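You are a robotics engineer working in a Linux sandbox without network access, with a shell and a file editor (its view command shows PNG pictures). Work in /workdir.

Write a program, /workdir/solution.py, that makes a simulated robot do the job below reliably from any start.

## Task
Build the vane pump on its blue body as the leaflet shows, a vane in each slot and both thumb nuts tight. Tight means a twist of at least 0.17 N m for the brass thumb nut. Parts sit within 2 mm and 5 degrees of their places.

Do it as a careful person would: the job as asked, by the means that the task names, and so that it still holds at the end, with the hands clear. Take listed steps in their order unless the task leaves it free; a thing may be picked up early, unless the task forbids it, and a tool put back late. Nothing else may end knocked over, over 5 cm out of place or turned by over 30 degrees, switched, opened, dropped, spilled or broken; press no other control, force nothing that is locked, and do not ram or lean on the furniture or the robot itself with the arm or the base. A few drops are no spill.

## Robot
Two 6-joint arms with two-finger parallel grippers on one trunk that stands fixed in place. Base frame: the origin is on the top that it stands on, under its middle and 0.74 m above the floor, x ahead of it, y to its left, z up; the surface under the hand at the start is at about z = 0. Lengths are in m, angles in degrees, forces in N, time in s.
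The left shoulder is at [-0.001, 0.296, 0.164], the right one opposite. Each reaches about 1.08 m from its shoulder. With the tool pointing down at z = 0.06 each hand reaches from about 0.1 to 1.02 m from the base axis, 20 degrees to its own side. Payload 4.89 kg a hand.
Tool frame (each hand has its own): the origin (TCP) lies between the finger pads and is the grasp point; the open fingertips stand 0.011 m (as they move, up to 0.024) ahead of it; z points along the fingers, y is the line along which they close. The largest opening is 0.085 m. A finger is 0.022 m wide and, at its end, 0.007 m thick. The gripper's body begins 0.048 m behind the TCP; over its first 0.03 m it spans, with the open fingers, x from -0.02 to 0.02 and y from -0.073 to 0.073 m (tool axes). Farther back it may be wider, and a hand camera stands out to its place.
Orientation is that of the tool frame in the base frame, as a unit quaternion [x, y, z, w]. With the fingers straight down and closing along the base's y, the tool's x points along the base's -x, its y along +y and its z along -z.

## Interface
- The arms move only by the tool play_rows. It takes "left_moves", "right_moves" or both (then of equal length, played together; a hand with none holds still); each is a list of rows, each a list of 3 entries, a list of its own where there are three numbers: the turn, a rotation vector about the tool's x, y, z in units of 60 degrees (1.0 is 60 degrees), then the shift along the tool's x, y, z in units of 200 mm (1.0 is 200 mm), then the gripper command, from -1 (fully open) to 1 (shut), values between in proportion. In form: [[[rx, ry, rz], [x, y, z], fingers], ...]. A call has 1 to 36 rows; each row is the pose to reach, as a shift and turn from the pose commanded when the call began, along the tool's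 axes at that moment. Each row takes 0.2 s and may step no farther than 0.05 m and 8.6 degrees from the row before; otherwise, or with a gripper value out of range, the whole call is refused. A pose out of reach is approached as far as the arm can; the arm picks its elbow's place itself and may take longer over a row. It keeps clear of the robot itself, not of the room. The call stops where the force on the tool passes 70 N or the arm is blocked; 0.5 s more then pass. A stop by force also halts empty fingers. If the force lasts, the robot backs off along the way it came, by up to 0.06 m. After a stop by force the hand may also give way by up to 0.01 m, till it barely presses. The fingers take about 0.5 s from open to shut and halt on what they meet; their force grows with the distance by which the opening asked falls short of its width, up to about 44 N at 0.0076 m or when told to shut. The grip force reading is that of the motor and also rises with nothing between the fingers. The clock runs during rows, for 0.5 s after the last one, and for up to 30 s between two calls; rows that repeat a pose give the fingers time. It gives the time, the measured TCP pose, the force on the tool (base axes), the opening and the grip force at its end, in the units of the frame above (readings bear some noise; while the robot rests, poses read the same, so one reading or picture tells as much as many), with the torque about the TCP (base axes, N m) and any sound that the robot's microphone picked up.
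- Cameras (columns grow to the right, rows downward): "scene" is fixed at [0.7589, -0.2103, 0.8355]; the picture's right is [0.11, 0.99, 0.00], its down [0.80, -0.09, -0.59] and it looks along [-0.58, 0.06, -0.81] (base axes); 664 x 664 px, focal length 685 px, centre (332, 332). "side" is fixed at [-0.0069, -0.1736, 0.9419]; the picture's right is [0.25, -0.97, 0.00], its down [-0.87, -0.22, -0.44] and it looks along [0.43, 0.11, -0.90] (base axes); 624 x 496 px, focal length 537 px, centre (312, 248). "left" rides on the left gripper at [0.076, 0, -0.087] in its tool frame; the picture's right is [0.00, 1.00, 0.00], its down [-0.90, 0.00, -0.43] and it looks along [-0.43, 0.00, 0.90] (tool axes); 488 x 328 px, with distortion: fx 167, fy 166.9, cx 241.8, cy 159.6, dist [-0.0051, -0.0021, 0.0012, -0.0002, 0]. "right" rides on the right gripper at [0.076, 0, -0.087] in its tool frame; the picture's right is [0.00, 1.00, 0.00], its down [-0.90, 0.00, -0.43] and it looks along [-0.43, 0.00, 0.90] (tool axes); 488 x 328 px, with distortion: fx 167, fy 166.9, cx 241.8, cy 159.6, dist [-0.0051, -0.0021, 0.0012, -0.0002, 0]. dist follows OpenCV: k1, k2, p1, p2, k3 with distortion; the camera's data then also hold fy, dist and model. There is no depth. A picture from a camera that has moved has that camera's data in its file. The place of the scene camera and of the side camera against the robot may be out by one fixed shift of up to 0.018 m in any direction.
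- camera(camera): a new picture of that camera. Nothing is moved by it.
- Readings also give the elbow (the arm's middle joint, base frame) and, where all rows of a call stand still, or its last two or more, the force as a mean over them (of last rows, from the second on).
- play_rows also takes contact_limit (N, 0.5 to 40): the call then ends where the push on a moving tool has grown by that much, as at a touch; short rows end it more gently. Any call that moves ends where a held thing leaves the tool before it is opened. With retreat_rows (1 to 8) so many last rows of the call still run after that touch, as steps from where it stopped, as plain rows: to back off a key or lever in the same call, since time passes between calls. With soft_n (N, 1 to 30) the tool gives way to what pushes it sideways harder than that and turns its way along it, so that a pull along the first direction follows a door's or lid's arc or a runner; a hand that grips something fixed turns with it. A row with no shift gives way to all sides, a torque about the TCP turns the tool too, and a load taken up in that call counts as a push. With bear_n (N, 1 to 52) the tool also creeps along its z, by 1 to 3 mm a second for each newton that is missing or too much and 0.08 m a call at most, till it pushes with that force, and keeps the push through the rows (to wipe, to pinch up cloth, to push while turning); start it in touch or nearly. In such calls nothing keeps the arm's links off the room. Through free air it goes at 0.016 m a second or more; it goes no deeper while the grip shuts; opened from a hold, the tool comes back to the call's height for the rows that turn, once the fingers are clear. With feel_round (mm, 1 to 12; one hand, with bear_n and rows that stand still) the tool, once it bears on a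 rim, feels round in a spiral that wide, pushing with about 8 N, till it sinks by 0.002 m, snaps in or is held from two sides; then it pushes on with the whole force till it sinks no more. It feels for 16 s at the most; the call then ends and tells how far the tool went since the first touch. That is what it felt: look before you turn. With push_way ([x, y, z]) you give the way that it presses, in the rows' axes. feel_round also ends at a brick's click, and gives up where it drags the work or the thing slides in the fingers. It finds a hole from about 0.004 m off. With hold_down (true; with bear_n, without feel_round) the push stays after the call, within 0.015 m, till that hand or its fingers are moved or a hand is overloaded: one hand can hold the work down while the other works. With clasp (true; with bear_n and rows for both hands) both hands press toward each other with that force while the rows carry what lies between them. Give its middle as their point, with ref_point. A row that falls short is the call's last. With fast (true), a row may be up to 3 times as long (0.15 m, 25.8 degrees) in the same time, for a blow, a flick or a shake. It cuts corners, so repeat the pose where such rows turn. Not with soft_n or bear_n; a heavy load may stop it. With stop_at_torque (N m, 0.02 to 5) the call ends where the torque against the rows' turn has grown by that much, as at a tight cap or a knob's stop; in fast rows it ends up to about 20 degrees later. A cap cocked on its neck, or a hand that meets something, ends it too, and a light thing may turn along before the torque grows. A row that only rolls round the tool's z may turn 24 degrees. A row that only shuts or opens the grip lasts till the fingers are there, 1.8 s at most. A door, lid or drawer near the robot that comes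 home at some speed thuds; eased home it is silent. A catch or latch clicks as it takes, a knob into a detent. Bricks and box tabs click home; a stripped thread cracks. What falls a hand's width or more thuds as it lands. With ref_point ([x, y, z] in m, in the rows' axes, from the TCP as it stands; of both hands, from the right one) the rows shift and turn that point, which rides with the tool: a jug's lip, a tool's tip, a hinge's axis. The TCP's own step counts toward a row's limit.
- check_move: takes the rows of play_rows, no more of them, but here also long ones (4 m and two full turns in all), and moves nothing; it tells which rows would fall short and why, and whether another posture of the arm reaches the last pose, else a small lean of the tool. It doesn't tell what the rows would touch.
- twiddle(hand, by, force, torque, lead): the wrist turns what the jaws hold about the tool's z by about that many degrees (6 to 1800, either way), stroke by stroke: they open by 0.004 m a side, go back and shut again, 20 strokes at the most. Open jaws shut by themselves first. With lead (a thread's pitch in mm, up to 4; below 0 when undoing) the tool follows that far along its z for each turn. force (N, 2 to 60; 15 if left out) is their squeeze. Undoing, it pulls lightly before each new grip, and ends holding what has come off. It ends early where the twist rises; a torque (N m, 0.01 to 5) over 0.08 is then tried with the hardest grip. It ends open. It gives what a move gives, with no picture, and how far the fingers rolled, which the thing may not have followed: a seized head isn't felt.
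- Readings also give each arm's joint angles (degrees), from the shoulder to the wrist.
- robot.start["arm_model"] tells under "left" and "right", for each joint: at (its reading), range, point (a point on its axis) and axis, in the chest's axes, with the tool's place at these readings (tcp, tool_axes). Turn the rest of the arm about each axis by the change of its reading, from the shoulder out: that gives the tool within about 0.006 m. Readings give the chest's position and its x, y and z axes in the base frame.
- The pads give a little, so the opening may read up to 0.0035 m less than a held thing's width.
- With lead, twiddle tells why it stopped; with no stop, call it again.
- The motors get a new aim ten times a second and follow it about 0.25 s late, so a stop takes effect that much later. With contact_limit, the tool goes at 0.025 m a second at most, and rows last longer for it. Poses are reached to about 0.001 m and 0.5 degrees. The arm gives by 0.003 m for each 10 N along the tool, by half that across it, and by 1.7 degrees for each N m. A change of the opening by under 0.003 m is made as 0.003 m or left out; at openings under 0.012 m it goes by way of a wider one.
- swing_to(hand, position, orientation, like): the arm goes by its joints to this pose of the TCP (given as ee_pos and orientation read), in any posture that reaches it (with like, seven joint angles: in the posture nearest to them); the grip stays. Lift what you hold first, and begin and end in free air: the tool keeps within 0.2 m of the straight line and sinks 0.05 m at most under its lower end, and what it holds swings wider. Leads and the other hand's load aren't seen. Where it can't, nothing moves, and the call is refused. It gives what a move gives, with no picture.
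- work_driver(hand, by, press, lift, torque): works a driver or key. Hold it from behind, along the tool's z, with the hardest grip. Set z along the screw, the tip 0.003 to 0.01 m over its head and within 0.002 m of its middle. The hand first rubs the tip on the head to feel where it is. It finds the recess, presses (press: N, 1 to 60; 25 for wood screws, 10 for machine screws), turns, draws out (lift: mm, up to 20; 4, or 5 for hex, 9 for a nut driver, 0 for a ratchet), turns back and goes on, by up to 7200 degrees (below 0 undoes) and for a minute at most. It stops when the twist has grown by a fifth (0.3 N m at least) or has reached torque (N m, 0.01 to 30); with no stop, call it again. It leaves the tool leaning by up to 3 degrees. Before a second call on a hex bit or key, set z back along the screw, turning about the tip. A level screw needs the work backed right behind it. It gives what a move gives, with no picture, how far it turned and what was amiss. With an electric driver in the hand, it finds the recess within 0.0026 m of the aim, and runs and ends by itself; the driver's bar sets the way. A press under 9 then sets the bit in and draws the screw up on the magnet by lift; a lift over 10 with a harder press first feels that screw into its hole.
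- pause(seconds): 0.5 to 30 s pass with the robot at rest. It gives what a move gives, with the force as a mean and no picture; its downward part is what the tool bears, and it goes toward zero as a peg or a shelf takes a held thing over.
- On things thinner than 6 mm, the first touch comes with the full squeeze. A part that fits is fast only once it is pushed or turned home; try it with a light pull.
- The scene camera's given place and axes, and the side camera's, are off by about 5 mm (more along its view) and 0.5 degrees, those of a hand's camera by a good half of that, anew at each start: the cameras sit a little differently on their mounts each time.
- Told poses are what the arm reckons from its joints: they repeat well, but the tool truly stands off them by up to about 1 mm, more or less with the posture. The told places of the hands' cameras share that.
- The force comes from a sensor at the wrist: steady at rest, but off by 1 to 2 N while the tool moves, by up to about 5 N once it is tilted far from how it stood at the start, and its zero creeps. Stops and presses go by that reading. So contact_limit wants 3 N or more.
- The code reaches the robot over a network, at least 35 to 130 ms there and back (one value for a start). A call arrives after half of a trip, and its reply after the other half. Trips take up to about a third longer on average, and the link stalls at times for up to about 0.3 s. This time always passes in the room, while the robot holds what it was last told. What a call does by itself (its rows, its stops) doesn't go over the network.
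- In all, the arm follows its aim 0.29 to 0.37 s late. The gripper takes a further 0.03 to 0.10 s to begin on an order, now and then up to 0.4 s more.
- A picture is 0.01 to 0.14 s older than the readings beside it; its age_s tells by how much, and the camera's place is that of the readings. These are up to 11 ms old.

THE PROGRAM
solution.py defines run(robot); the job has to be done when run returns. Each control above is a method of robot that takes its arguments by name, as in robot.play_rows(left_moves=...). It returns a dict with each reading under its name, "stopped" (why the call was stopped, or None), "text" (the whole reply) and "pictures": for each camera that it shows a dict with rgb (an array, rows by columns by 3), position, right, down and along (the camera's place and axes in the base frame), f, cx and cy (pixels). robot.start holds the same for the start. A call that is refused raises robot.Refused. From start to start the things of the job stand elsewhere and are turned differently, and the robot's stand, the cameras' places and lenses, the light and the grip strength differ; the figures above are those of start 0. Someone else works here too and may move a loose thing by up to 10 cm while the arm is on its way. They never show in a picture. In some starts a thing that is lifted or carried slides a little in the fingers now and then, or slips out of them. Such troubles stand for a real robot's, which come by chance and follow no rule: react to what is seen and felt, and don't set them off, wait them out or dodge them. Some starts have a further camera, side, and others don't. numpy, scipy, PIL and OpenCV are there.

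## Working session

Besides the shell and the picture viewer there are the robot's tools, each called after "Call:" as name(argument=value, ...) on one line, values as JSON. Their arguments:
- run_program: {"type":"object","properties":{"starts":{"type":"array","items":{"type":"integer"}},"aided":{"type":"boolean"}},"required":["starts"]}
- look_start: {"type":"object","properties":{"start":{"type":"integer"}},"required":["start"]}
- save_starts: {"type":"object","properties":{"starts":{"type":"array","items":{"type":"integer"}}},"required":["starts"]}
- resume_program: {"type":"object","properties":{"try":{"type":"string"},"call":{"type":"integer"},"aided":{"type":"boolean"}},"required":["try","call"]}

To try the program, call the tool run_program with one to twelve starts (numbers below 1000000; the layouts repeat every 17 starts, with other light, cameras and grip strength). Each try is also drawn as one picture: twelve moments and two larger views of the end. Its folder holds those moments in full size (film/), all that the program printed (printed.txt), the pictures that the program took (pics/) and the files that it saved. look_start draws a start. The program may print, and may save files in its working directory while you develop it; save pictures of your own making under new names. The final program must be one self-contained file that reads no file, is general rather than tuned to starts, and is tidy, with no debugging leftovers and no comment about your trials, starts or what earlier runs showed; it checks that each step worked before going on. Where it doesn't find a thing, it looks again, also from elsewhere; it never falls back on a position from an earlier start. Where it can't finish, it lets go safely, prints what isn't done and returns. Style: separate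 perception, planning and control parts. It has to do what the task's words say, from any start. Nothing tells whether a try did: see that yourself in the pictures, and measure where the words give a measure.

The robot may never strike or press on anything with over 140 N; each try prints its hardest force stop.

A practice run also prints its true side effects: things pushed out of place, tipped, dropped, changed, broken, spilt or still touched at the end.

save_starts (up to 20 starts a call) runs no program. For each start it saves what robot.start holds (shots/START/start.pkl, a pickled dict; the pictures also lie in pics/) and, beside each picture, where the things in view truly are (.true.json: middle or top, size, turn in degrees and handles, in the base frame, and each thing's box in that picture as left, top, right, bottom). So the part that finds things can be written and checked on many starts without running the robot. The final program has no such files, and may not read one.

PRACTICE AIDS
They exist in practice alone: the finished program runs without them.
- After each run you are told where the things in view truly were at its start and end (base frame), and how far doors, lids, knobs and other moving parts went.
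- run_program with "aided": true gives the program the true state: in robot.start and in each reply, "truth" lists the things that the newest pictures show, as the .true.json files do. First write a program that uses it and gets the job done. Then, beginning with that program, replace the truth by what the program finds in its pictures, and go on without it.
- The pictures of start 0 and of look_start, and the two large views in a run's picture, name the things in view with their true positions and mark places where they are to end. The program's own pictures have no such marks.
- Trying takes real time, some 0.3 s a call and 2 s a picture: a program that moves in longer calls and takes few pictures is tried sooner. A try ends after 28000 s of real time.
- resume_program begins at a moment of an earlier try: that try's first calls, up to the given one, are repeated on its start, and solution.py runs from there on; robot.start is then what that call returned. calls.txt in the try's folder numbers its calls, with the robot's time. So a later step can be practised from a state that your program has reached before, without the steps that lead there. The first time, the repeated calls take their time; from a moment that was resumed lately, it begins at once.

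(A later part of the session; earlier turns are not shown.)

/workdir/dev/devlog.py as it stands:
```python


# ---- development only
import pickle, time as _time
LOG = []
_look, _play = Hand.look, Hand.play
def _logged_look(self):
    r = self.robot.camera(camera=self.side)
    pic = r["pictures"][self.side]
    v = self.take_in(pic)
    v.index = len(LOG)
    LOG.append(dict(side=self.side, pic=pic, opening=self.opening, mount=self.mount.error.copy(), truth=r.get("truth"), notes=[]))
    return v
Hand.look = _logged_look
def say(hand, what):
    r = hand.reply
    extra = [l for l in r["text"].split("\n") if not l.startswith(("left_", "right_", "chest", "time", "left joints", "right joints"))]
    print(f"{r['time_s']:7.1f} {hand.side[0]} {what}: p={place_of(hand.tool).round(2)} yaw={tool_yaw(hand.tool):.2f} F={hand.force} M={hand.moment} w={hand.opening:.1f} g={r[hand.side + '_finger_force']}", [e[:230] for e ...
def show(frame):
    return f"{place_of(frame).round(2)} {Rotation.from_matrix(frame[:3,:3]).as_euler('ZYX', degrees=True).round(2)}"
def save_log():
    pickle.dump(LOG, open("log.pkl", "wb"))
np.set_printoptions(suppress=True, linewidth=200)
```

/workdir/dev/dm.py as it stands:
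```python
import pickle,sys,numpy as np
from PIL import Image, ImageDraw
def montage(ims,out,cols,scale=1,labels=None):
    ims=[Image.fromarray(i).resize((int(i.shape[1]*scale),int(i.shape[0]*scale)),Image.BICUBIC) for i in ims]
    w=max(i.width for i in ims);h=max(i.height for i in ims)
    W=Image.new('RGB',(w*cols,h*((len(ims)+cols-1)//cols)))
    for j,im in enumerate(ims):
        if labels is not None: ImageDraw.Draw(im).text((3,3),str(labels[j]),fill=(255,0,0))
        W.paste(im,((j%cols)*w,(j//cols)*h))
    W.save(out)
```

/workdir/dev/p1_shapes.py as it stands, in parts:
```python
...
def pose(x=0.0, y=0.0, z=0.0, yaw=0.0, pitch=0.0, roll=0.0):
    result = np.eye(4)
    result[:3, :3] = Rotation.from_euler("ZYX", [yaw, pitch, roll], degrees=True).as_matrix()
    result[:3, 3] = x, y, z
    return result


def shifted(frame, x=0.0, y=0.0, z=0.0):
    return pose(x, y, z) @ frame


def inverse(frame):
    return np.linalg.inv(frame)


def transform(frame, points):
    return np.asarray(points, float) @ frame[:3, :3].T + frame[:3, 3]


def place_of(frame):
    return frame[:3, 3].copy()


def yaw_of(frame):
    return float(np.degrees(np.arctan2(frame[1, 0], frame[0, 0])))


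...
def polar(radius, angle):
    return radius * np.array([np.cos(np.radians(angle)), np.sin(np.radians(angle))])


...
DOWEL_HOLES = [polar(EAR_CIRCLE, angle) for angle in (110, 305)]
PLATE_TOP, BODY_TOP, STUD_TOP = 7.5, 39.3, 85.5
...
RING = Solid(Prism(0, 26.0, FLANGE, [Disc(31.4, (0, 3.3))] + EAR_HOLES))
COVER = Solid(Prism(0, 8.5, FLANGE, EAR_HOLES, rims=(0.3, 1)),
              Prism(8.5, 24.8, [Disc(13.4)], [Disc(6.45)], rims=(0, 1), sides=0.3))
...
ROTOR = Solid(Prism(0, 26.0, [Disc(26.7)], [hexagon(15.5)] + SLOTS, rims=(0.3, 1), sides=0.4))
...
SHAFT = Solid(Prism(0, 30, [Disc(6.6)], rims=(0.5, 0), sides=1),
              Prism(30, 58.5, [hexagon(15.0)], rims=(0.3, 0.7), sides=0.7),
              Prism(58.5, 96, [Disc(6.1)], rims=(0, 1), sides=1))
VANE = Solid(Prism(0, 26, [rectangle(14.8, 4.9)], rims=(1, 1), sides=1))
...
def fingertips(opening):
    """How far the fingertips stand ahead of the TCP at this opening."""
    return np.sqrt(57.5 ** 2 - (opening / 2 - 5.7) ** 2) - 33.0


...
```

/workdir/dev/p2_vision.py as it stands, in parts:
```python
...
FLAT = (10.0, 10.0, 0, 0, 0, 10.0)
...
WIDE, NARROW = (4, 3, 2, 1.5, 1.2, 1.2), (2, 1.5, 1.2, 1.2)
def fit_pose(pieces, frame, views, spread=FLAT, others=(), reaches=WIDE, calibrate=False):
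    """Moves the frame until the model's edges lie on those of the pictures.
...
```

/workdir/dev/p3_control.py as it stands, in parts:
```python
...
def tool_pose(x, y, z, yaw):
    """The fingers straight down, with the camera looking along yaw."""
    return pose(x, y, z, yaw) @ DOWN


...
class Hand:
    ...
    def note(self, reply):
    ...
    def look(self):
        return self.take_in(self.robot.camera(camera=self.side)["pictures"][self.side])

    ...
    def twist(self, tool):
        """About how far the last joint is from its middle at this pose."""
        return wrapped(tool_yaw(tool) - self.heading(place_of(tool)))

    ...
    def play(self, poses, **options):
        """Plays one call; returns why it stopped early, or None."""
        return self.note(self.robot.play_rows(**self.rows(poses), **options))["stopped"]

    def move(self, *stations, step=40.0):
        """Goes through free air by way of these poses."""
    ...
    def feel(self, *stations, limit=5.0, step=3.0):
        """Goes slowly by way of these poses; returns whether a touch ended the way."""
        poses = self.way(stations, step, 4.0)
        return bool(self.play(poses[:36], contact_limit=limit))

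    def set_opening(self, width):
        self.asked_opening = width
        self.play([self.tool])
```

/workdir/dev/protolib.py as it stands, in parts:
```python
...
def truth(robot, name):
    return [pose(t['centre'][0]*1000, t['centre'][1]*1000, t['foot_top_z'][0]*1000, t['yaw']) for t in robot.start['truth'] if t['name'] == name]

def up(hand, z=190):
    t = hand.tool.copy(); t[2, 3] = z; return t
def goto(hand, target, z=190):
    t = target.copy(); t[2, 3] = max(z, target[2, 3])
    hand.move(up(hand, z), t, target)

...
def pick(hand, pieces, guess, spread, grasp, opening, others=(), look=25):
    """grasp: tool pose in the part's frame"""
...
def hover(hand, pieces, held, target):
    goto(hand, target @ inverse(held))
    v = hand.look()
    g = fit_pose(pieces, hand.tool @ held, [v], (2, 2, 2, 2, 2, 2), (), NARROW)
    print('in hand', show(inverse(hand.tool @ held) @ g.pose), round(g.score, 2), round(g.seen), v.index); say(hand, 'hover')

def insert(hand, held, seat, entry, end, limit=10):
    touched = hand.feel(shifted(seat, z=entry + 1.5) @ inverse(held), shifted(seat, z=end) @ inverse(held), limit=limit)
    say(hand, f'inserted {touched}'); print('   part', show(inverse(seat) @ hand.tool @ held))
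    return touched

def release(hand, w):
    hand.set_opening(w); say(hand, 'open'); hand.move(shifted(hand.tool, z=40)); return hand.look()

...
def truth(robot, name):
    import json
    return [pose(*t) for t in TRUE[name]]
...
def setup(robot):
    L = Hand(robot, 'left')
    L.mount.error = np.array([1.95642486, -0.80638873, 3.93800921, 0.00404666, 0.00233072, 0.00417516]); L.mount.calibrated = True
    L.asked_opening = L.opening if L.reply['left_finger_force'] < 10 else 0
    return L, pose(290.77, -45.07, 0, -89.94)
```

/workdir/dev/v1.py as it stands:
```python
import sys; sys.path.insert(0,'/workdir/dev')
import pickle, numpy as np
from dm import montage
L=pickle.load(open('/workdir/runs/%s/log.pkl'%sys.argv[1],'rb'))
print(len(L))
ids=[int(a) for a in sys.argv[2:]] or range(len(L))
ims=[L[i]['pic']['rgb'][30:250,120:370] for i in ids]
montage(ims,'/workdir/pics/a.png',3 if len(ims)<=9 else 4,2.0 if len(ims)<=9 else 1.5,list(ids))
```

Call:
resume_program(try="005_start0", call=24, aided=true)

```text
start 0: the program ran to its end; ended at 96 s after 44 calls; force stops 0; side effects: vp dowel0 is still touched; picture: runs/008_start0/film.png
truly, at the start (base frame, m): pump dowel middle [0.374, -0.204, 0.029], turned 159.0 degrees; pump dowel middle [0.34, -0.293, 0.029], turned 159.0 degrees; hex drive shaft middle [0.357, -0.248, 0.053], turned -111.0 degrees; slotted rotor middle [0.313, 0.189, 0.013], turned 164.0 degrees; carbon vane middle [0.294, -0.173, 0.018], turned -111.0 degrees; carbon vane middle [0.277, -0.218, 0.018], turned -111.0 degrees; carbon vane middle [0.26, -0.263, 0.018], turned -111.0 degrees; carbon vane middle [0.329, -0.187, 0.018], turned -111.0 degrees; carbon vane middle [0.312, -0.231, 0.018], turned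 -111.0 degrees; carbon vane middle [0.295, -0.276, 0.018], turned -111.0 degrees; black cam ring middle [0.153, 0.052, 0.013], turned 166.0 degrees; pump cover middle [0.419, 0.072, 0.013], turned 28.0 degrees; brass thumb nut middle [0.299, 0.094, 0.011], turned -134.0 degrees; brass thumb nut middle [0.256, -0.362, 0.011], turned -28.0 degrees; vane pump leaflet middle [0.628, -0.084, 0.133], turned -89.0 degrees; bright steel gear middle [0.35, -0.44, 0.006], turned -91.0 degrees
truly, at the end (base frame, m): pump dowel middle [0.333, -0.03, 0.071], turned 158.0 degrees; pump dowel middle [0.34, -0.293, 0.029], turned 159.0 degrees; hex drive shaft middle [0.357, -0.249, 0.053], turned -111.0 degrees; slotted rotor middle [0.313, 0.189, 0.013], turned 164.0 degrees; carbon vane middle [0.294, -0.173, 0.018], turned -111.0 degrees; carbon vane middle [0.277, -0.218, 0.018], turned -111.0 degrees; carbon vane middle [0.26, -0.263, 0.018], turned -111.0 degrees; carbon vane middle [0.329, -0.187, 0.018], turned -111.0 degrees; carbon vane middle [0.312, -0.231, 0.018], turned -111.0 degrees; carbon vane middle [0.295, -0.276, 0.018], turned -111.0 degrees; black cam ring middle [0.153, 0.052, 0.013], turned 166.0 degrees; pump cover middle [0.419, 0.072, 0.013], turned 28.0 degrees; brass thumb nut middle [0.299, 0.094, 0.011], turned -134.0 degrees; brass thumb nut middle [0.256, -0.362, 0.011], turned -28.0 degrees; vane holder middle [0.32, -0.234, 0.007], turned -111.0 degrees; vane pump leaflet middle [0.628, -0.084, 0.133], turned -89.0 degrees
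[334.7 -30.5  98.6] [-0.4, 0.6, 8.0] [0.15, 0.0, 0.0] 0.0081 None
[334.9 -30.5  97.8] [-0.8, 0.5, 8.0] [0.19, -0.01, 0.0] 0.0081 None
[334.6 -30.5  96.6] [1.0, 0.9, 8.1] [0.11, -0.11, 0.0] 0.0081 None
[334.9 -30.6  96.1] [0.1, 0.8, 8.4] [0.14, 0.06, 0.0] 0.0081 None
[334.8 -30.6  96. ] [0.7, 1.2, 12.5] [0.21, -0.04, 0.0] 0.0081 None
[335.1 -30.8  96. ] [-1.0, 1.8, 15.1] [0.21, 0.13, 0.0] 0.0081 None
[335.  -30.8  95.6] [0.2, 2.0, 16.5] [0.23, 0.04, -0.01] 0.0081 None
[335.  -30.9  95.6] [0.3, 1.9, 16.5] [0.24, 0.04, 0.0] 0.0081 None
[335.2 -30.8  93.9] [0.0, 2.1, 16.9] [0.22, -0.01, 0.0] 0.0081 None
[335.2 -30.7  92.9] [-0.3, 2.4, 17.2] [0.24, -0.05, 0.0] 0.0081 None
[335.2 -30.7  92.8] [-0.5, 2.5, 16.8] [0.21, -0.08, 0.0] 0.0081 None
[335.1 -31.   92.2] [-0.6, 2.9, 18.8] [0.24, -0.04, 0.01] 0.0081 None
[335.1 -31.   91.1] [-0.5, 3.1, 19.6] [0.21, -0.04, 0.01] 0.0081 None
[335.2 -31.1  89.8] [-0.7, 2.8, 19.4] [0.27, -0.09, 0.01] 0.0081 None
[335.3 -30.8  89.1] [-0.6, 2.6, 19.2] [0.25, -0.06, 0.01] 0.0081 None
[335.3 -30.8  87.7] [-0.5, 2.1, 19.5] [0.29, -0.07, 0.03] 0.0081 None
[335.3 -30.8  87.3] [-0.5, 2.3, 19.6] [0.3, -0.05, 0.02] 0.0081 None
[335.3 -30.8  87.3] [-1.0, 3.2, 23.1] [0.29, -0.02, 0.03] 0.0081 None
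[335.4 -30.9  86.9] [-1.4, 3.6, 24.7] [0.3, -0.05, 0.02] 0.0081 None
[335.4 -30.9  86.5] [-1.6, 3.4, 24.5] [0.33, -0.08, 0.02] 0.0081 None
back
[335.4 -30.9  86.5] [-0.7, 2.6, 20.7] [0.3, -0.09, 0.02] 0.0081 None
[335.4 -30.9  86.5] [0.3, 1.7, 15.5] [0.24, -0.1, 0.02] 0.0081 None
[335.4 -30.9  86.5] [1.0, 0.6, 10.6] [0.22, -0.2, 0.02] 0.0081 None
[335.4 -30.9  86.5] [2.5, -0.4, 5.6] [0.19, -0.15, 0.02] 0.0081 None
[335.4 -30.8  86.5] [3.0, -1.4, 0.3] [0.15, -0.26, 0.02] 0.0081 None
[335.1 -30.6  86.5] [3.7, -2.1, -4.8] [0.14, -0.25, 0.02] 0.0081 None
[334.6 -30.2  86.9] [3.5, -2.1, -9.3] [0.08, -0.24, 0.03] 0.0081 None
[334.5 -29.8  87. ] [2.5, -2.9, -14.3] [0.02, -0.26, 0.03] 0.0081 None
[334.2 -29.8  87.1] [3.5, -1.4, -16.2] [0.09, -0.25, 0.02] 0.0081 None
[334.  -30.3  90.5] [-1.4, 1.1, -17.7] [0.25, -0.01, 0.01] 0.0081 None
[334.2 -30.   93.5] [-0.1, 0.5, -14.8] [0.06, -0.05, -0.01] 0.0081 None
[334.5 -30.5 101. ] [-0.7, -0.2, -0.7] [0.05, -0.1, -0.01] 0.0081 None
[334.6 -30.2 102.7] [-0.5, -0.6, -0.5] [0.1, -0.09, -0.01] 0.0081 None
[334.4 -30.2 104.5] [-0.6, -0.4, -0.6] [0.08, -0.1, -0.01] 0.0081 None
[334.4 -30.  106.6] [-0.2, -0.4, -0.7] [0.09, -0.03, 0.0] 0.0081 None
[334.6 -30.3 108.3] [-0.4, -0.4, -0.6] [0.08, -0.06, 0.01] 0.0081 None
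```

```bash
cd /workdir; cat runs/008_start0/printed.txt
```

```text
[334.3 -30.3 102. ] [-0.1, -0.5, -0.1] [0.08, 0.0, 0.02] 0.0081 None
[334.4 -30.2 101.2] [-0.2, -0.5, -0.1] [0.08, -0.02, 0.01] 0.0081 None
[334.4 -30.2 100.2] [-0.2, -0.6, 0.0] [0.1, -0.05, 0.0] 0.0081 None
[334.3 -30.2  99.3] [0.4, -0.3, 1.4] [0.12, -0.04, 0.0] 0.0081 None
[334.3 -30.2  99.3] [-0.1, 0.1, 3.0] [0.11, -0.03, 0.0] 0.0081 None
[334.4 -30.2  99.3] [-0.7, 0.5, 5.2] [0.14, 0.0, -0.01] 0.0081 None
[334.4 -30.2  99.3] [-0.8, 1.1, 7.9] [0.17, 0.08, -0.01] 0.0081 None
[334.7 -30.5  98.6] [-0.4, 0.6, 8.0] [0.15, 0.0, 0.0] 0.0081 None
[334.9 -30.5  97.8] [-0.8, 0.5, 8.0] [0.19, -0.01, 0.0] 0.0081 None
[334.6 -30.5  96.6] [1.0, 0.9, 8.1] [0.11, -0.11, 0.0] 0.0081 None
[334.9 -30.6  96.1] [0.1, 0.8, 8.4] [0.14, 0.06, 0.0] 0.0081 None
[334.8 -30.6  96. ] [0.7, 1.2, 12.5] [0.21, -0.04, 0.0] 0.0081 None
[335.1 -30.8  96. ] [-1.0, 1.8, 15.1] [0.21, 0.13, 0.0] 0.0081 None
[335.  -30.8  95.6] [0.2, 2.0, 16.5] [0.23, 0.04, -0.01] 0.0081 None
[335.  -30.9  95.6] [0.3, 1.9, 16.5] [0.24, 0.04, 0.0] 0.0081 None
[335.2 -30.8  93.9] [0.0, 2.1, 16.9] [0.22, -0.01, 0.0] 0.0081 None
[335.2 -30.7  92.9] [-0.3, 2.4, 17.2] [0.24, -0.05, 0.0] 0.0081 None
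[335.2 -30.7  92.8] [-0.5, 2.5, 16.8] [0.21, -0.08, 0.0] 0.0081 None
[335.1 -31.   92.2] [-0.6, 2.9, 18.8] [0.24, -0.04, 0.01] 0.0081 None
[335.1 -31.   91.1] [-0.5, 3.1, 19.6] [0.21, -0.04, 0.01] 0.0081 None
[335.2 -31.1  89.8] [-0.7, 2.8, 19.4] [0.27, -0.09, 0.01] 0.0081 None
[335.3 -30.8  89.1] [-0.6, 2.6, 19.2] [0.25, -0.06, 0.01] 0.0081 None
[335.3 -30.8  87.7] [-0.5, 2.1, 19.5] [0.29, -0.07, 0.03] 0.0081 None
[335.3 -30.8  87.3] [-0.5, 2.3, 19.6] [0.3, -0.05, 0.02] 0.0081 None
[335.3 -30.8  87.3] [-1.0, 3.2, 23.1] [0.29, -0.02, 0.03] 0.0081 None
[335.4 -30.9  86.9] [-1.4, 3.6, 24.7] [0.3, -0.05, 0.02] 0.0081 None
[335.4 -30.9  86.5] [-1.6, 3.4, 24.5] [0.33, -0.08, 0.02] 0.0081 None
back
[335.4 -30.9  86.5] [-0.7, 2.6, 20.7] [0.3, -0.09, 0.02] 0.0081 None
[335.4 -30.9  86.5] [0.3, 1.7, 15.5] [0.24, -0.1, 0.02] 0.0081 None
[335.4 -30.9  86.5] [1.0, 0.6, 10.6] [0.22, -0.2, 0.02] 0.0081 None
[335.4 -30.9  86.5] [2.5, -0.4, 5.6] [0.19, -0.15, 0.02] 0.0081 None
[335.4 -30.8  86.5] [3.0, -1.4, 0.3] [0.15, -0.26, 0.02] 0.0081 None
[335.1 -30.6  86.5] [3.7, -2.1, -4.8] [0.14, -0.25, 0.02] 0.0081 None
[334.6 -30.2  86.9] [3.5, -2.1, -9.3] [0.08, -0.24, 0.03] 0.0081 None
[334.5 -29.8  87. ] [2.5, -2.9, -14.3] [0.02, -0.26, 0.03] 0.0081 None
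[334.2 -29.8  87.1] [3.5, -1.4, -16.2] [0.09, -0.25, 0.02] 0.0081 None
[334.  -30.3  90.5] [-1.4, 1.1, -17.7] [0.25, -0.01, 0.01] 0.0081 None
[334.2 -30.   93.5] [-0.1, 0.5, -14.8] [0.06, -0.05, -0.01] 0.0081 None
[334.5 -30.5 101. ] [-0.7, -0.2, -0.7] [0.05, -0.1, -0.01] 0.0081 None
[334.6 -30.2 102.7] [-0.5, -0.6, -0.5] [0.1, -0.09, -0.01] 0.0081 None
[334.4 -30.2 104.5] [-0.6, -0.4, -0.6] [0.08, -0.1, -0.01] 0.0081 None
[334.4 -30.  106.6] [-0.2, -0.4, -0.7] [0.09, -0.03, 0.0] 0.0081 None
[334.6 -30.3 108.3] [-0.4, -0.4, -0.6] [0.08, -0.06, 0.01] 0.0081 None
```

```bash
cd /workdir/dev; cat > proto3.py <<'E'
def work(robot):
    L, body = setup(robot)
    L.move(up(L, 150))
    L.set_opening(0)
    for k, hole in enumerate(DOWEL_HOLES):
        p = transform(body, [*hole, 0])
        goto(L, tool_pose(p[0], p[1], 86 + 24.2, yaw_of(body) + np.degrees(np.arctan2(hole[1], hole[0])) + (180 if hole[1] < 0 else 0)), 150)
        say(L, 'above')
        t = L.feel(shifted(L.tool, z=-22), limit=4); say(L, f'touch {t}')
        for f in (15, 20, 25, 30, 40):
            try:
                L.play([L.tool] * 10, bear_n=f, **(dict(soft_n=1) if k == 0 else {})); say(L, f'bear {f}')
            except robot.Refused as e:
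                print('refused', e)
            robot.pause(seconds=0.5); 
        L.note(robot.pause(seconds=0.5)); say(L, 'pause')
        L.move(shifted(L.tool, z=10)); say(L, 'up 10')
        t = L.feel(shifted(L.tool, z=-22), limit=4); say(L, f'touch {t}')
        L.move(up(L, 150))
E
cat p1_shapes.py p2_vision.py p3_control.py devlog.py protolib.py proto3.py > ../solution.py
```

```text
(no output)
```

Call:
resume_program(try="005_start0", call=63, aided=true)

```text
start 0: the program ran to its end; ended at 151 s after 35 calls; force stops 0; side effects: none; picture: runs/009_start0/film.png
truly, at the start (base frame, m): pump dowel middle [0.374, -0.204, 0.029], turned 159.0 degrees; pump dowel middle [0.34, -0.293, 0.029], turned 159.0 degrees; hex drive shaft middle [0.357, -0.248, 0.053], turned -111.0 degrees; slotted rotor middle [0.313, 0.189, 0.013], turned 164.0 degrees; carbon vane middle [0.294, -0.173, 0.018], turned -111.0 degrees; carbon vane middle [0.277, -0.218, 0.018], turned -111.0 degrees; carbon vane middle [0.26, -0.263, 0.018], turned -111.0 degrees; carbon vane middle [0.329, -0.187, 0.018], turned -111.0 degrees; carbon vane middle [0.312, -0.231, 0.018], turned -111.0 degrees; carbon vane middle [0.295, -0.276, 0.018], turned -111.0 degrees; black cam ring middle [0.153, 0.052, 0.013], turned 166.0 degrees; pump cover middle [0.419, 0.072, 0.013], turned 28.0 degrees; brass thumb nut middle [0.299, 0.094, 0.011], turned -134.0 degrees; brass thumb nut middle [0.256, -0.362, 0.011], turned -28.0 degrees; vane pump leaflet middle [0.628, -0.084, 0.133], turned -89.0 degrees; bright steel gear middle [0.35, -0.44, 0.006], turned -91.0 degrees
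truly, at the end (base frame, m): pump dowel middle [0.333, -0.029, 0.05], turned 158.0 degrees; pump dowel middle [0.253, -0.072, 0.05], turned 159.0 degrees; hex drive shaft middle [0.29, -0.045, 0.056], turned -90.0 degrees; slotted rotor middle [0.313, 0.189, 0.013], turned 164.0 degrees; carbon vane middle [0.294, -0.173, 0.018], turned -111.0 degrees; carbon vane middle [0.277, -0.218, 0.018], turned -111.0 degrees; carbon vane middle [0.26, -0.263, 0.018], turned -111.0 degrees; carbon vane middle [0.329, -0.187, 0.018], turned -111.0 degrees; carbon vane middle [0.312, -0.231, 0.018], turned -111.0 degrees; carbon vane middle [0.295, -0.276, 0.018], turned -111.0 degrees; black cam ring middle [0.153, 0.052, 0.013], turned 166.0 degrees; pump cover middle [0.419, 0.072, 0.013], turned 28.0 degrees; brass thumb nut middle [0.299, 0.094, 0.011], turned -134.0 degrees; brass thumb nut middle [0.256, -0.362, 0.011], turned -28.0 degrees; vane holder middle [0.32, -0.234, 0.007], turned -111.0 degrees; brown fiber gear middle [0.35, -0.53, 0.006], turned -88.0 degrees
now lies on the row's line, as far along as the tool got"]
  101.9 l bear 15: p=[334.36 -31.09 104.26] yaw=20.04 F=[ 0.2 -1.  14.5] M=[ 0.03 -0.02  0.01] w=0.0 g=34.2 
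  105.8 l bear 20: p=[334.86 -31.29 100.56] yaw=20.04 F=[-0.4  0.1 19.5] M=[ 0.09 -0.04  0.01] w=0.0 g=33.7 
  109.6 l bear 25: p=[334.26 -30.79  97.86] yaw=20.04 F=[-3.   1.8 26.1] M=[ 0.18  0.06 -0.01] w=0.0 g=34.2 
  113.5 l bear 30: p=[334.16 -30.39  97.26] yaw=19.92 F=[-0.8 -0.8 30.5] M=[ 0.1   0.03 -0.01] w=0.0 g=33.8 
  117.4 l bear 40: p=[334.06 -30.39  97.26] yaw=20.03 F=[ 0.2  0.4 39.9] M=[ 0.15  0.03 -0.02] w=0.0 g=34.3 
  119.6 l pause: p=[334.06 -30.39  97.26] yaw=20.03 F=[-0.2  0.4 39.7] M=[ 0.12  0.   -0.01] w=0.0 g=33.7 
  120.8 l up 10: p=[332.56 -29.29  97.46] yaw=20.15 F=[ 1.4 -1.  16.2] M=[ 0.02 -0.1   0.02] w=0.0 g=33.7 
  121.8 l touch True: p=[331.96 -28.39  97.56] yaw=20.15 F=[ 0.5 -1.4  1.6] M=[ 0.03 -0.06  0.01] w=0.0 g=34.9 ["stopped in row 2 (left hand): the force on the tool changed by as much as was asked; the commanded pose now lies on the row's line, as far along as the tool got"]
  125.2 l above: p=[253.86 -71.79 109.96] yaw=35.17 F=[-0.2 -0.3 -0.2] M=[ 0.06 -0.02  0.03] w=0.0 g=35.5 
  126.8 l touch True: p=[254.26 -71.69 104.06] yaw=35.17 F=[-0.4 -1.1  0.1] M=[ 0.16 -0.07  0.02] w=0.0 g=35.0 ["stopped in row 5 (left hand): the force on the tool changed by as much as was asked; the commanded pose now lies on the row's line, as far along as the tool got"]
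  129.5 l bear 15: p=[255.26 -71.89  97.56] yaw=35.17 F=[-1.1 -0.3 14. ] M=[ 0.21 -0.1   0.01] w=0.0 g=34.3 
  133.4 l bear 20: p=[255.16 -71.89  97.46] yaw=35.17 F=[-1.5  1.  18.8] M=[ 0.23 -0.03  0.02] w=0.0 g=34.1 
  137.3 l bear 25: p=[255.16 -71.89  97.46] yaw=35.17 F=[-2.3  2.  24. ] M=[0.29 0.   0.  ] w=0.0 g=34.3 
  141.2 l bear 30: p=[255.16 -71.99  97.46] yaw=35.17 F=[-3.2  3.5 28.9] M=[0.28 0.   0.  ] w=0.0 g=34.0 
  145.1 l bear 40: p=[255.16 -71.99  97.36] yaw=35.17 F=[-5.   5.6 38.8] M=[0.41 0.03 0.01] w=0.0 g=34.1 
  147.3 l pause: p=[255.16 -71.99  97.36] yaw=35.17 F=[-4.7  5.6 38.6] M=[0.37 0.05 0.  ] w=0.0 g=33.9 
  148.5 l up 10: p=[255.16 -71.99  97.56] yaw=35.17 F=[-1.4  0.3 16.4] M=[ 0.25 -0.08  0.02] w=0.0 g=34.0 
  149.6 l touch True: p=[255.16 -71.99  97.66] yaw=35.17 F=[-1.  -0.6  1.2] M=[ 0.16 -0.12  0.  ] w=0.0 g=35.4 ["stopped in row 3 (left hand): the force on the tool changed by as much as was asked; the commanded pose now lies on the row's line, as far along as the tool got"]
```

```bash
cd /workdir; cut -c1-330 runs/009_start0/printed.txt
```

```text
   97.7 l above: p=[333.06 -29.79 109.46] yaw=20.04 F=[-0.8 -0.7 -0.1] M=[ 0.12 -0.11  0.02] w=0.0 g=35.1 
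   99.1 l touch True: p=[333.36 -30.19 105.96] yaw=20.15 F=[-0.2 -0.5  0.6] M=[ 0.05 -0.05  0.02] w=0.0 g=35.1 ["stopped in row 4 (left hand): the force on the tool changed by as much as was asked; the commanded pose now lies on the row's line, as far along as the tool got"]
  101.9 l bear 15: p=[334.36 -31.09 104.26] yaw=20.04 F=[ 0.2 -1.  14.5] M=[ 0.03 -0.02  0.01] w=0.0 g=34.2 
  105.8 l bear 20: p=[334.86 -31.29 100.56] yaw=20.04 F=[-0.4  0.1 19.5] M=[ 0.09 -0.04  0.01] w=0.0 g=33.7 
  109.6 l bear 25: p=[334.26 -30.79  97.86] yaw=20.04 F=[-3.   1.8 26.1] M=[ 0.18  0.06 -0.01] w=0.0 g=34.2 
  113.5 l bear 30: p=[334.16 -30.39  97.26] yaw=19.92 F=[-0.8 -0.8 30.5] M=[ 0.1   0.03 -0.01] w=0.0 g=33.8 
  117.4 l bear 40: p=[334.06 -30.39  97.26] yaw=20.03 F=[ 0.2  0.4 39.9] M=[ 0.15  0.03 -0.02] w=0.0 g=34.3 
  119.6 l pause: p=[334.06 -30.39  97.26] yaw=20.03 F=[-0.2  0.4 39.7] M=[ 0.12  0.   -0.01] w=0.0 g=33.7 
  120.8 l up 10: p=[332.56 -29.29  97.46] yaw=20.15 F=[ 1.4 -1.  16.2] M=[ 0.02 -0.1   0.02] w=0.0 g=33.7 
  121.8 l touch True: p=[331.96 -28.39  97.56] yaw=20.15 F=[ 0.5 -1.4  1.6] M=[ 0.03 -0.06  0.01] w=0.0 g=34.9 ["stopped in row 2 (left hand): the force on the tool changed by as much as was asked; the commanded pose now lies on the row's line, as far along as the tool got"]
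  125.2 l above: p=[253.86 -71.79 109.96] yaw=35.17 F=[-0.2 -0.3 -0.2] M=[ 0.06 -0.02  0.03] w=0.0 g=35.5 
  126.8 l touch True: p=[254.26 -71.69 104.06] yaw=35.17 F=[-0.4 -1.1  0.1] M=[ 0.16 -0.07  0.02] w=0.0 g=35.0 ["stopped in row 5 (left hand): the force on the tool changed by as much as was asked; the commanded pose now lies on the row's line, as far along as the tool got"]
  129.5 l bear 15: p=[255.26 -71.89  97.56] yaw=35.17 F=[-1.1 -0.3 14. ] M=[ 0.21 -0.1   0.01] w=0.0 g=34.3 
  133.4 l bear 20: p=[255.16 -71.89  97.46] yaw=35.17 F=[-1.5  1.  18.8] M=[ 0.23 -0.03  0.02] w=0.0 g=34.1 
  137.3 l bear 25: p=[255.16 -71.89  97.46] yaw=35.17 F=[-2.3  2.  24. ] M=[0.29 0.   0.  ] w=0.0 g=34.3 
  141.2 l bear 30: p=[255.16 -71.99  97.46] yaw=35.17 F=[-3.2  3.5 28.9] M=[0.28 0.   0.  ] w=0.0 g=34.0 
  145.1 l bear 40: p=[255.16 -71.99  97.36] yaw=35.17 F=[-5.   5.6 38.8] M=[0.41 0.03 0.01] w=0.0 g=34.1 
  147.3 l pause: p=[255.16 -71.99  97.36] yaw=35.17 F=[-4.7  5.6 38.6] M=[0.37 0.05 0.  ] w=0.0 g=33.9 
  148.5 l up 10: p=[255.16 -71.99  97.56] yaw=35.17 F=[-1.4  0.3 16.4] M=[ 0.25 -0.08  0.02] w=0.0 g=34.0 
  149.6 l touch True: p=[255.16 -71.99  97.66] yaw=35.17 F=[-1.  -0.6  1.2] M=[ 0.16 -0.12  0.  ] w=0.0 g=35.4 ["stopped in row 3 (left hand): the force on the tool changed by as much as was asked; the commanded pose now lies on the row's line, as far along as the tool got"]
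```

```bash
cd /workdir/dev; tail -2 ../runs/009_start0/calls.txt; cat > proto3.py <<'E'
def work(robot):
    L, body = setup(robot)
    r = truth(robot, 'ring')[0]
    held = pick(L, [(RING, I)], r, FLAT, tool_pose(0, 0, 26 - 12 + 13.5, 65 + 90), 85, look=60)
    print('held', show(held))
    seat = body @ pose(0, 0, BODY_TOP)
    goto(L, shifted(seat, z=50) @ inverse(held))
    v = L.look()
    g = fit_pose([(RING, I)], L.tool @ held, [v], (2, 2, 2, 2, 2, 2), (), NARROW)
    print('in hand', show(inverse(L.tool @ held) @ g.pose), round(g.score, 2), round(g.seen), v.index); say(L, 'hover')
    insert(L, held, seat, 46, -5)
    L.look()
    release(L, 85)
    r = truth(robot, 'rotor')[0]
    held = pick(L, [(ROTOR, I)], r, FLAT, tool_pose(0, 0, 26 - 7 + fingertips(53.4), 210), 75, look=60)
    print('held', show(held))
    seat = body @ pose(0, 0, BODY_TOP, 240)
    hover(L, [(ROTOR, I)], held, shifted(seat, z=70))
    insert(L, held, seat, 65, 4)
    L.look()
    release(L, 70)
    L.set_opening(85)
    views = []
    for yaw in (-90, 0, 90):
        L.move(tool_pose(*(place_of(body)[:2] + polar(20, yaw)), 115, yaw)); views.append(L.look())
    others = [(SHAFT, body @ pose(z=8)), (RING, body @ pose(z=BODY_TOP))]
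    for vs in ([views[0]], [views[1]], [views[2]], views):
        f = fit_pose([(ROTOR, I)], seat, vs, (2, 2, 2, 0, 0, 5), others); print('rotor', show(inverse(body) @ f.pose), f.score, f.seen)
        f = fit_pose([(RING, I)], body @ pose(z=BODY_TOP), vs, (2, 2, 2, 0, 0, 5), others[:1] + [(ROTOR, seat)]); print('ring', show(inverse(body) @ f.pose), f.score, f.seen)
E
cat p1_shapes.py p2_vision.py p3_control.py devlog.py protolib.py proto3.py > ../solution.py
```

```text
97 149.6 s play_rows
98 151.0 s play_rows
```

Call:
resume_program(try="009_start0", call=98, aided=true)

```text
start 0: the program ran to its end; ended at 210 s after 38 calls; force stops 0; side effects: none; picture: runs/010_start0/film.png
truly, at the start (base frame, m): pump dowel middle [0.374, -0.204, 0.029], turned 159.0 degrees; pump dowel middle [0.34, -0.293, 0.029], turned 159.0 degrees; hex drive shaft middle [0.357, -0.248, 0.053], turned -111.0 degrees; slotted rotor middle [0.313, 0.189, 0.013], turned 164.0 degrees; carbon vane middle [0.294, -0.173, 0.018], turned -111.0 degrees; carbon vane middle [0.277, -0.218, 0.018], turned -111.0 degrees; carbon vane middle [0.26, -0.263, 0.018], turned -111.0 degrees; carbon vane middle [0.329, -0.187, 0.018], turned -111.0 degrees; carbon vane middle [0.312, -0.231, 0.018], turned -111.0 degrees; carbon vane middle [0.295, -0.276, 0.018], turned -111.0 degrees; black cam ring middle [0.153, 0.052, 0.013], turned 166.0 degrees; pump cover middle [0.419, 0.072, 0.013], turned 28.0 degrees; brass thumb nut middle [0.299, 0.094, 0.011], turned -134.0 degrees; brass thumb nut middle [0.256, -0.362, 0.011], turned -28.0 degrees; vane pump leaflet middle [0.628, -0.084, 0.133], turned -89.0 degrees; bright steel gear middle [0.35, -0.44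, 0.006], turned -91.0 degrees
truly, at the end (base frame, m): pump dowel middle [0.333, -0.029, 0.05], turned 158.0 degrees; pump dowel middle [0.253, -0.071, 0.05], turned 159.0 degrees; hex drive shaft middle [0.29, -0.045, 0.056], turned -90.0 degrees; slotted rotor middle [0.29, -0.045, 0.053], turned 149.0 degrees; carbon vane middle [0.294, -0.173, 0.018], turned -111.0 degrees; carbon vane middle [0.277, -0.218, 0.018], turned -111.0 degrees; carbon vane middle [0.26, -0.263, 0.018], turned -111.0 degrees; carbon vane middle [0.329, -0.187, 0.018], turned -111.0 degrees; carbon vane middle [0.312, -0.231, 0.018], turned -111.0 degrees; carbon vane middle [0.295, -0.276, 0.018], turned -111.0 degrees; black cam ring middle [0.293, -0.045, 0.053], turned -90.0 degrees; pump cover middle [0.419, 0.072, 0.013], turned 28.0 degrees; brass thumb nut middle [0.299, 0.094, 0.011], turned -134.0 degrees; brass thumb nut middle [0.256, -0.362, 0.011], turned -28.0 degrees; vane holder middle [0.32, -0.234, 0.007], turned -111.0 degrees; brown fiber gear middle [0.35, -0.53, 0.006], turned -88.0 degrees
] yaw=-38.54 F=[ 0.  -0.4 -5.7] M=[ 0.05  0.   -0.01] w=80.1 g=43.5 
held [-0.21 -0.07 27.37] [ -24.73    0.01 -179.92]
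in hand [ 0.22 -0.31  0.38] [ 0.18  0.37 -0.19] 0.72 372 3
  168.1 l hover: p=[291.48 -44.75 116.51] yaw=65.32 F=[-0.8 -0.2 -5.4] M=[ 0.06 -0.14  0.01] w=80.1 g=43.7 
  172.9 l inserted True: p=[290.76 -45.14  67.33] yaw=65.35 F=[ 0.  -0.2 -5.2] M=[ 0.05 -0.03  0.02] w=80.1 g=43.2 ["stopped in row 19 (left hand): the force on the tool changed by as much as was asked; the commanded pose now lies on the row's line, as far along as the tool got"]
   part [-0.12  0.06  0.66] [ 0.02  0.02 -0.08]
  174.2 l open: p=[290.74 -45.16  67.44] yaw=65.35 F=[ 0.2 -0.3 -0.4] M=[0.08 0.01 0.02] w=85.1 g=0.0 
seen [313.96 189.67   0.  ] [164.55   0.     0.  ] 0.82 227 6
  183.3 l down False: p=[314.33 189.25  39.49] yaw=14.25 F=[-0.2 -0.2  0.1] M=[ 0.03 -0.03  0.01] w=75.3 g=0.0 
  185.1 l shut: p=[314.03 189.35  39.49] yaw=14.25 F=[-0.7 -0.2  0.4] M=[ 0.02 -0.08  0.01] w=53.5 g=42.9 
gripped [313.84 189.46   0.  ] [164.61   0.     0.  ] 0.72 189 7
  186.8 l lifted: p=[314.23 189.67  54.4 ] yaw=14.25 F=[-0.2 -0.7 -3.7] M=[ 0.1  -0.03  0.  ] w=53.5 g=43.3 
held [ 0.34 -0.15 39.54] [  29.7     0.13 -179.71]
in hand [0.33 0.02 0.67] [-0.28  0.28 -0.76] 0.78 189 8
  190.2 l hover: p=[291.12 -44.61 149.98] yaw=0.02 F=[-0.4 -0.1 -3.3] M=[ 0.02 -0.06  0.  ] w=53.5 g=43.9 
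  195.9 l inserted True: p=[291.07 -45.14  86.76] yaw=-0.34 F=[-0.8 -0.3 -2.1] M=[0.03 0.03 0.02] w=53.5 g=42.9 ["stopped in row 23 (left hand): the force on the tool changed by as much as was asked; the commanded pose now lies on the row's line, as far along as the tool got"]
   part [-0.27 -0.08  7.92] [-0.1   0.15 -0.14]
  197.2 l open: p=[291.09 -45.16  86.75] yaw=-0.46 F=[-0.2 -0.3  0.3] M=[ 0.05 -0.02  0.01] w=70.0 g=0.1 
rotor [-0.74 -0.23 41.06] [-120.64    0.      0.  ] 0.8847074615451331 181.27304358127458
ring [ 0.25 -0.26 39.96] [-0.04  0.    0.  ] 0.6563372443508658 406.7845159498279
rotor [-0.2  -0.96 40.72] [-120.47    0.      0.  ] 0.8713954031939675 173.43042417909152
ring [ 0.31 -0.42 39.66] [0.13 0.   0.  ] 0.6379825036304598 410.23917262662525
rotor [ 0.12 -0.04 40.71] [-120.52    0.      0.  ] 0.860024959744409 179.29638953226765
ring [-0.09 -0.26 39.6 ] [0.04 0.   0.  ] 0.6499433350881781 404.46117630145363
rotor [-0.24 -0.31 39.7 ] [-120.55    0.      0.  ] 0.8074497586674407 535.9902778409615
ring [ 0.2  -0.32 39.86] [0.01 0.   0.  ] 0.6412357588693218 1221.9564417356519
```

```bash
cd /workdir; cut -c1-200 runs/010_start0/printed.txt; tail -1 runs/010_start0/calls.txt; python dev/v1.py 010_start0 3 4 5 8 9 10 11 12 13
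```

```text
seen [154.13  54.93   0.  ] [166.27   0.     0.  ] 0.76 431 1
  159.8 l down False: p=[154.07  55.07  27.32] yaw=-38.54 F=[-0.6 -0.3  0.1] M=[ 0.05 -0.09  0.02] w=85.1 g=0.1 
  161.6 l shut: p=[153.87  55.27  27.32] yaw=-38.54 F=[-0.4  0.6  0.6] M=[-0.08  0.16 -0.03] w=80.1 g=43.3 
gripped [154.04  54.83   0.  ] [166.23   0.     0.  ] 0.67 372 2
  163.3 l lifted: p=[153.68  54.47  42.04] yaw=-38.54 F=[ 0.  -0.4 -5.7] M=[ 0.05  0.   -0.01] w=80.1 g=43.5 
held [-0.21 -0.07 27.37] [ -24.73    0.01 -179.92]
in hand [ 0.22 -0.31  0.38] [ 0.18  0.37 -0.19] 0.72 372 3
  168.1 l hover: p=[291.48 -44.75 116.51] yaw=65.32 F=[-0.8 -0.2 -5.4] M=[ 0.06 -0.14  0.01] w=80.1 g=43.7 
  172.9 l inserted True: p=[290.76 -45.14  67.33] yaw=65.35 F=[ 0.  -0.2 -5.2] M=[ 0.05 -0.03  0.02] w=80.1 g=43.2 ["stopped in row 19 (left hand): the force on the tool changed by as much as was aske
   part [-0.12  0.06  0.66] [ 0.02  0.02 -0.08]
  174.2 l open: p=[290.74 -45.16  67.44] yaw=65.35 F=[ 0.2 -0.3 -0.4] M=[0.08 0.01 0.02] w=85.1 g=0.0 
seen [313.96 189.67   0.  ] [164.55   0.     0.  ] 0.82 227 6
  183.3 l down False: p=[314.33 189.25  39.49] yaw=14.25 F=[-0.2 -0.2  0.1] M=[ 0.03 -0.03  0.01] w=75.3 g=0.0 
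  185.1 l shut: p=[314.03 189.35  39.49] yaw=14.25 F=[-0.7 -0.2  0.4] M=[ 0.02 -0.08  0.01] w=53.5 g=42.9 
gripped [313.84 189.46   0.  ] [164.61   0.     0.  ] 0.72 189 7
  186.8 l lifted: p=[314.23 189.67  54.4 ] yaw=14.25 F=[-0.2 -0.7 -3.7] M=[ 0.1  -0.03  0.  ] w=53.5 g=43.3 
held [ 0.34 -0.15 39.54] [  29.7     0.13 -179.71]
in hand [0.33 0.02 0.67] [-0.28  0.28 -0.76] 0.78 189 8
  190.2 l hover: p=[291.12 -44.61 149.98] yaw=0.02 F=[-0.4 -0.1 -3.3] M=[ 0.02 -0.06  0.  ] w=53.5 g=43.9 
  195.9 l inserted True: p=[291.07 -45.14  86.76] yaw=-0.34 F=[-0.8 -0.3 -2.1] M=[0.03 0.03 0.02] w=53.5 g=42.9 ["stopped in row 23 (left hand): the force on the tool changed by as much as was asked; 
   part [-0.27 -0.08  7.92] [-0.1   0.15 -0.14]
  197.2 l open: p=[291.09 -45.16  86.75] yaw=-0.46 F=[-0.2 -0.3  0.3] M=[ 0.05 -0.02  0.01] w=70.0 g=0.1 
rotor [-0.74 -0.23 41.06] [-120.64    0.      0.  ] 0.8847074615451331 181.27304358127458
ring [ 0.25 -0.26 39.96] [-0.04  0.    0.  ] 0.6563372443508658 406.7845159498279
rotor [-0.2  -0.96 40.72] [-120.47    0.      0.  ] 0.8713954031939675 173.43042417909152
ring [ 0.31 -0.42 39.66] [0.13 0.   0.  ] 0.6379825036304598 410.23917262662525
rotor [ 0.12 -0.04 40.71] [-120.52    0.      0.  ] 0.860024959744409 179.29638953226765
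ring [-0.09 -0.26 39.6 ] [0.04 0.   0.  ] 0.6499433350881781 404.46117630145363
rotor [-0.24 -0.31 39.7 ] [-120.55    0.      0.  ] 0.8074497586674407 535.9902778409615
ring [ 0.2  -0.32 39.86] [0.01 0.   0.  ] 0.6412357588693218 1221.9564417356519
136 210.1 s camera
14
```

View /workdir/pics/a.png

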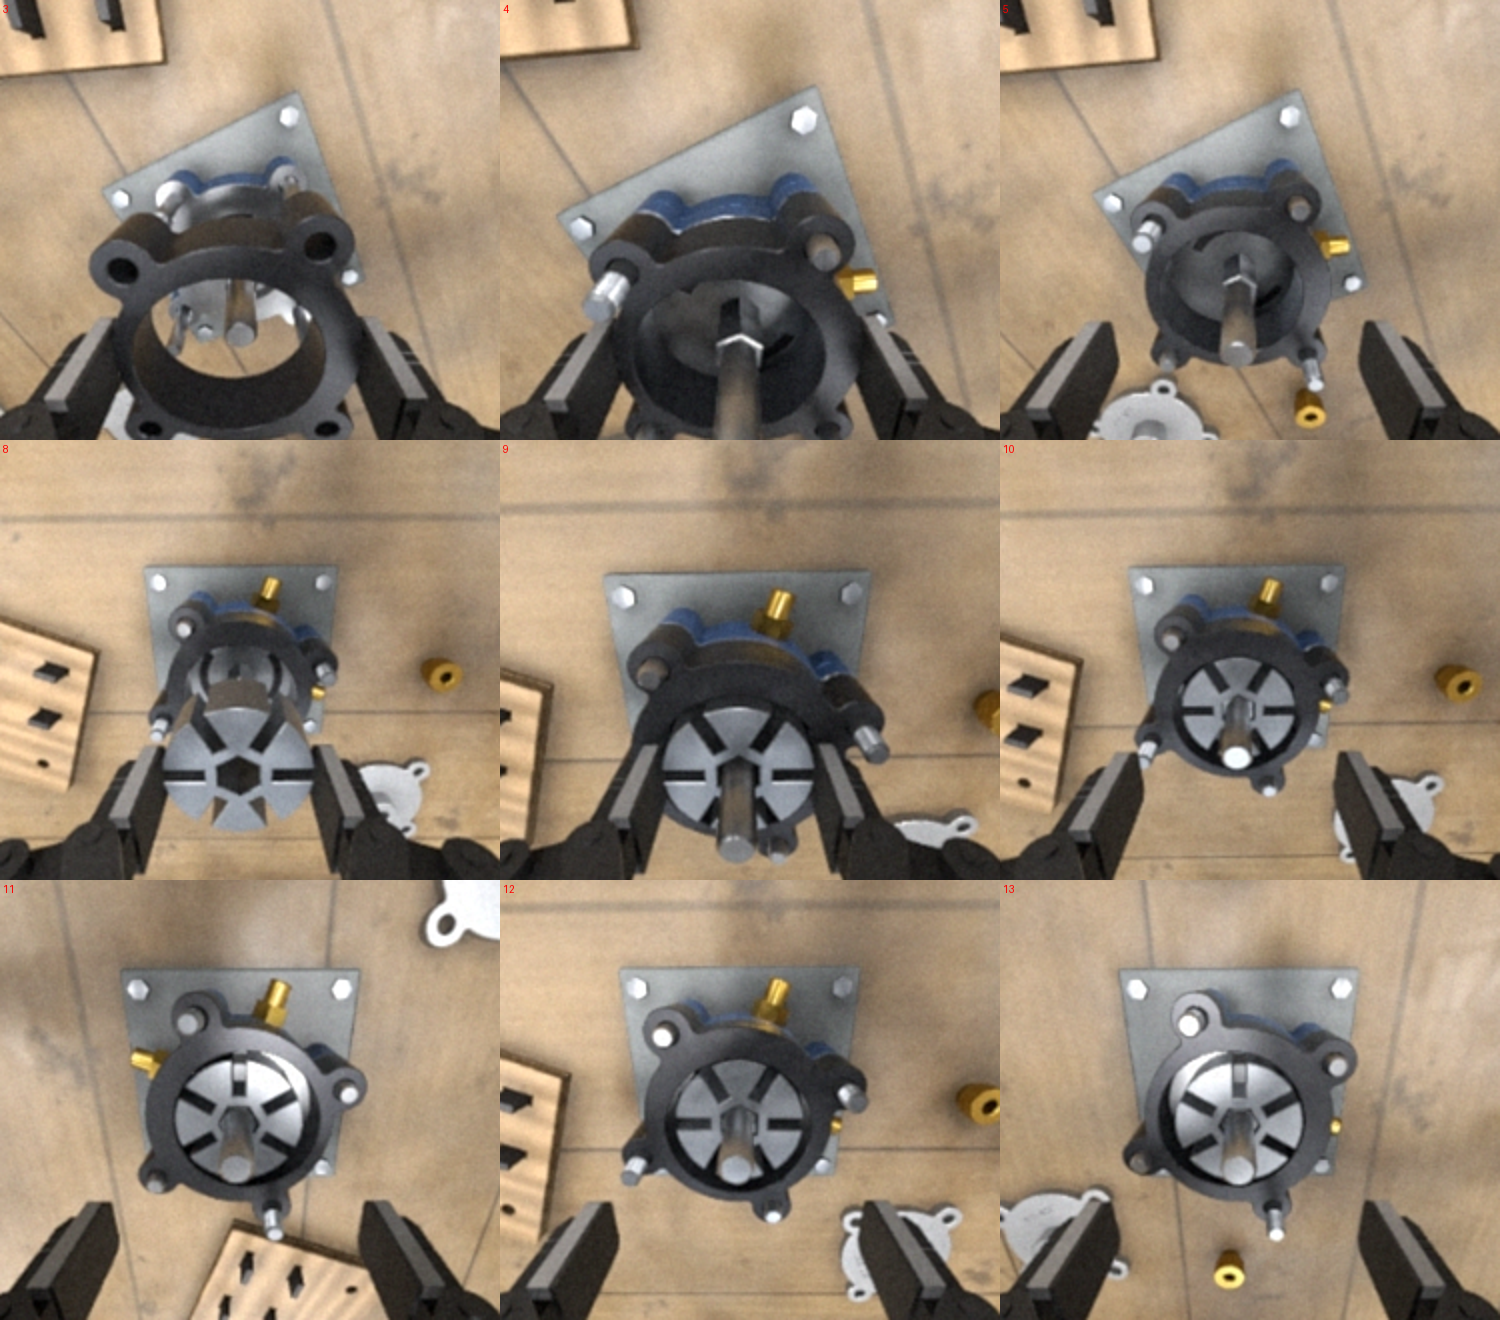

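```bash
cd /workdir/dev; cat > proto3.py <<'E'
def work(robot):
    L, body = setup(robot)
    rotor = body @ pose(-0.1, -0.2, 40, -0.55)
    for k, r in enumerate(truth(robot, 'vane')):
        held = pick(L, [(VANE, I)], r, (5, 5, 0, 0, 0, 3), tool_pose(0, 0, 26 - 9 + 24.4, 180 * (k % 2)), 22, look=30)
        print('held', show(held))
        seat = rotor @ pose(yaw=60 * k) @ pose(20.2)
        if abs(L.twist(seat @ inverse(held))) > 130: seat = seat @ pose(yaw=180)
        hover(L, [(VANE, I)], held, shifted(seat, z=34))
        insert(L, held, seat, 27, 11.5, limit=5)
        L.look()
        release(L, 16)
    L.set_opening(85)
    views = []
    for yaw in (-90, 0, 90):
        L.move(tool_pose(*(place_of(body)[:2] + polar(20, yaw)), 115, yaw)); views.append(L.look())
    r = truth(robot, 'cover')[0]
    held = pick(L, [(COVER, I)], r, FLAT, tool_pose(0, 0, 24.8 - 12 + fingertips(26.8), -28), 50, look=60)
    print('held', show(held))
    seat = body @ pose(0, 0, 66)
    if abs(L.twist(seat @ inverse(held))) > 170: print('twist!')
    hover(L, [(COVER, I)], held, shifted(seat, z=44))
    insert(L, held, seat, 39, -5)
    L.look()
    release(L, 50)
E
cat p1_shapes.py p2_vision.py p3_control.py devlog.py protolib.py proto3.py > ../solution.py
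```

```text
(no output)
```

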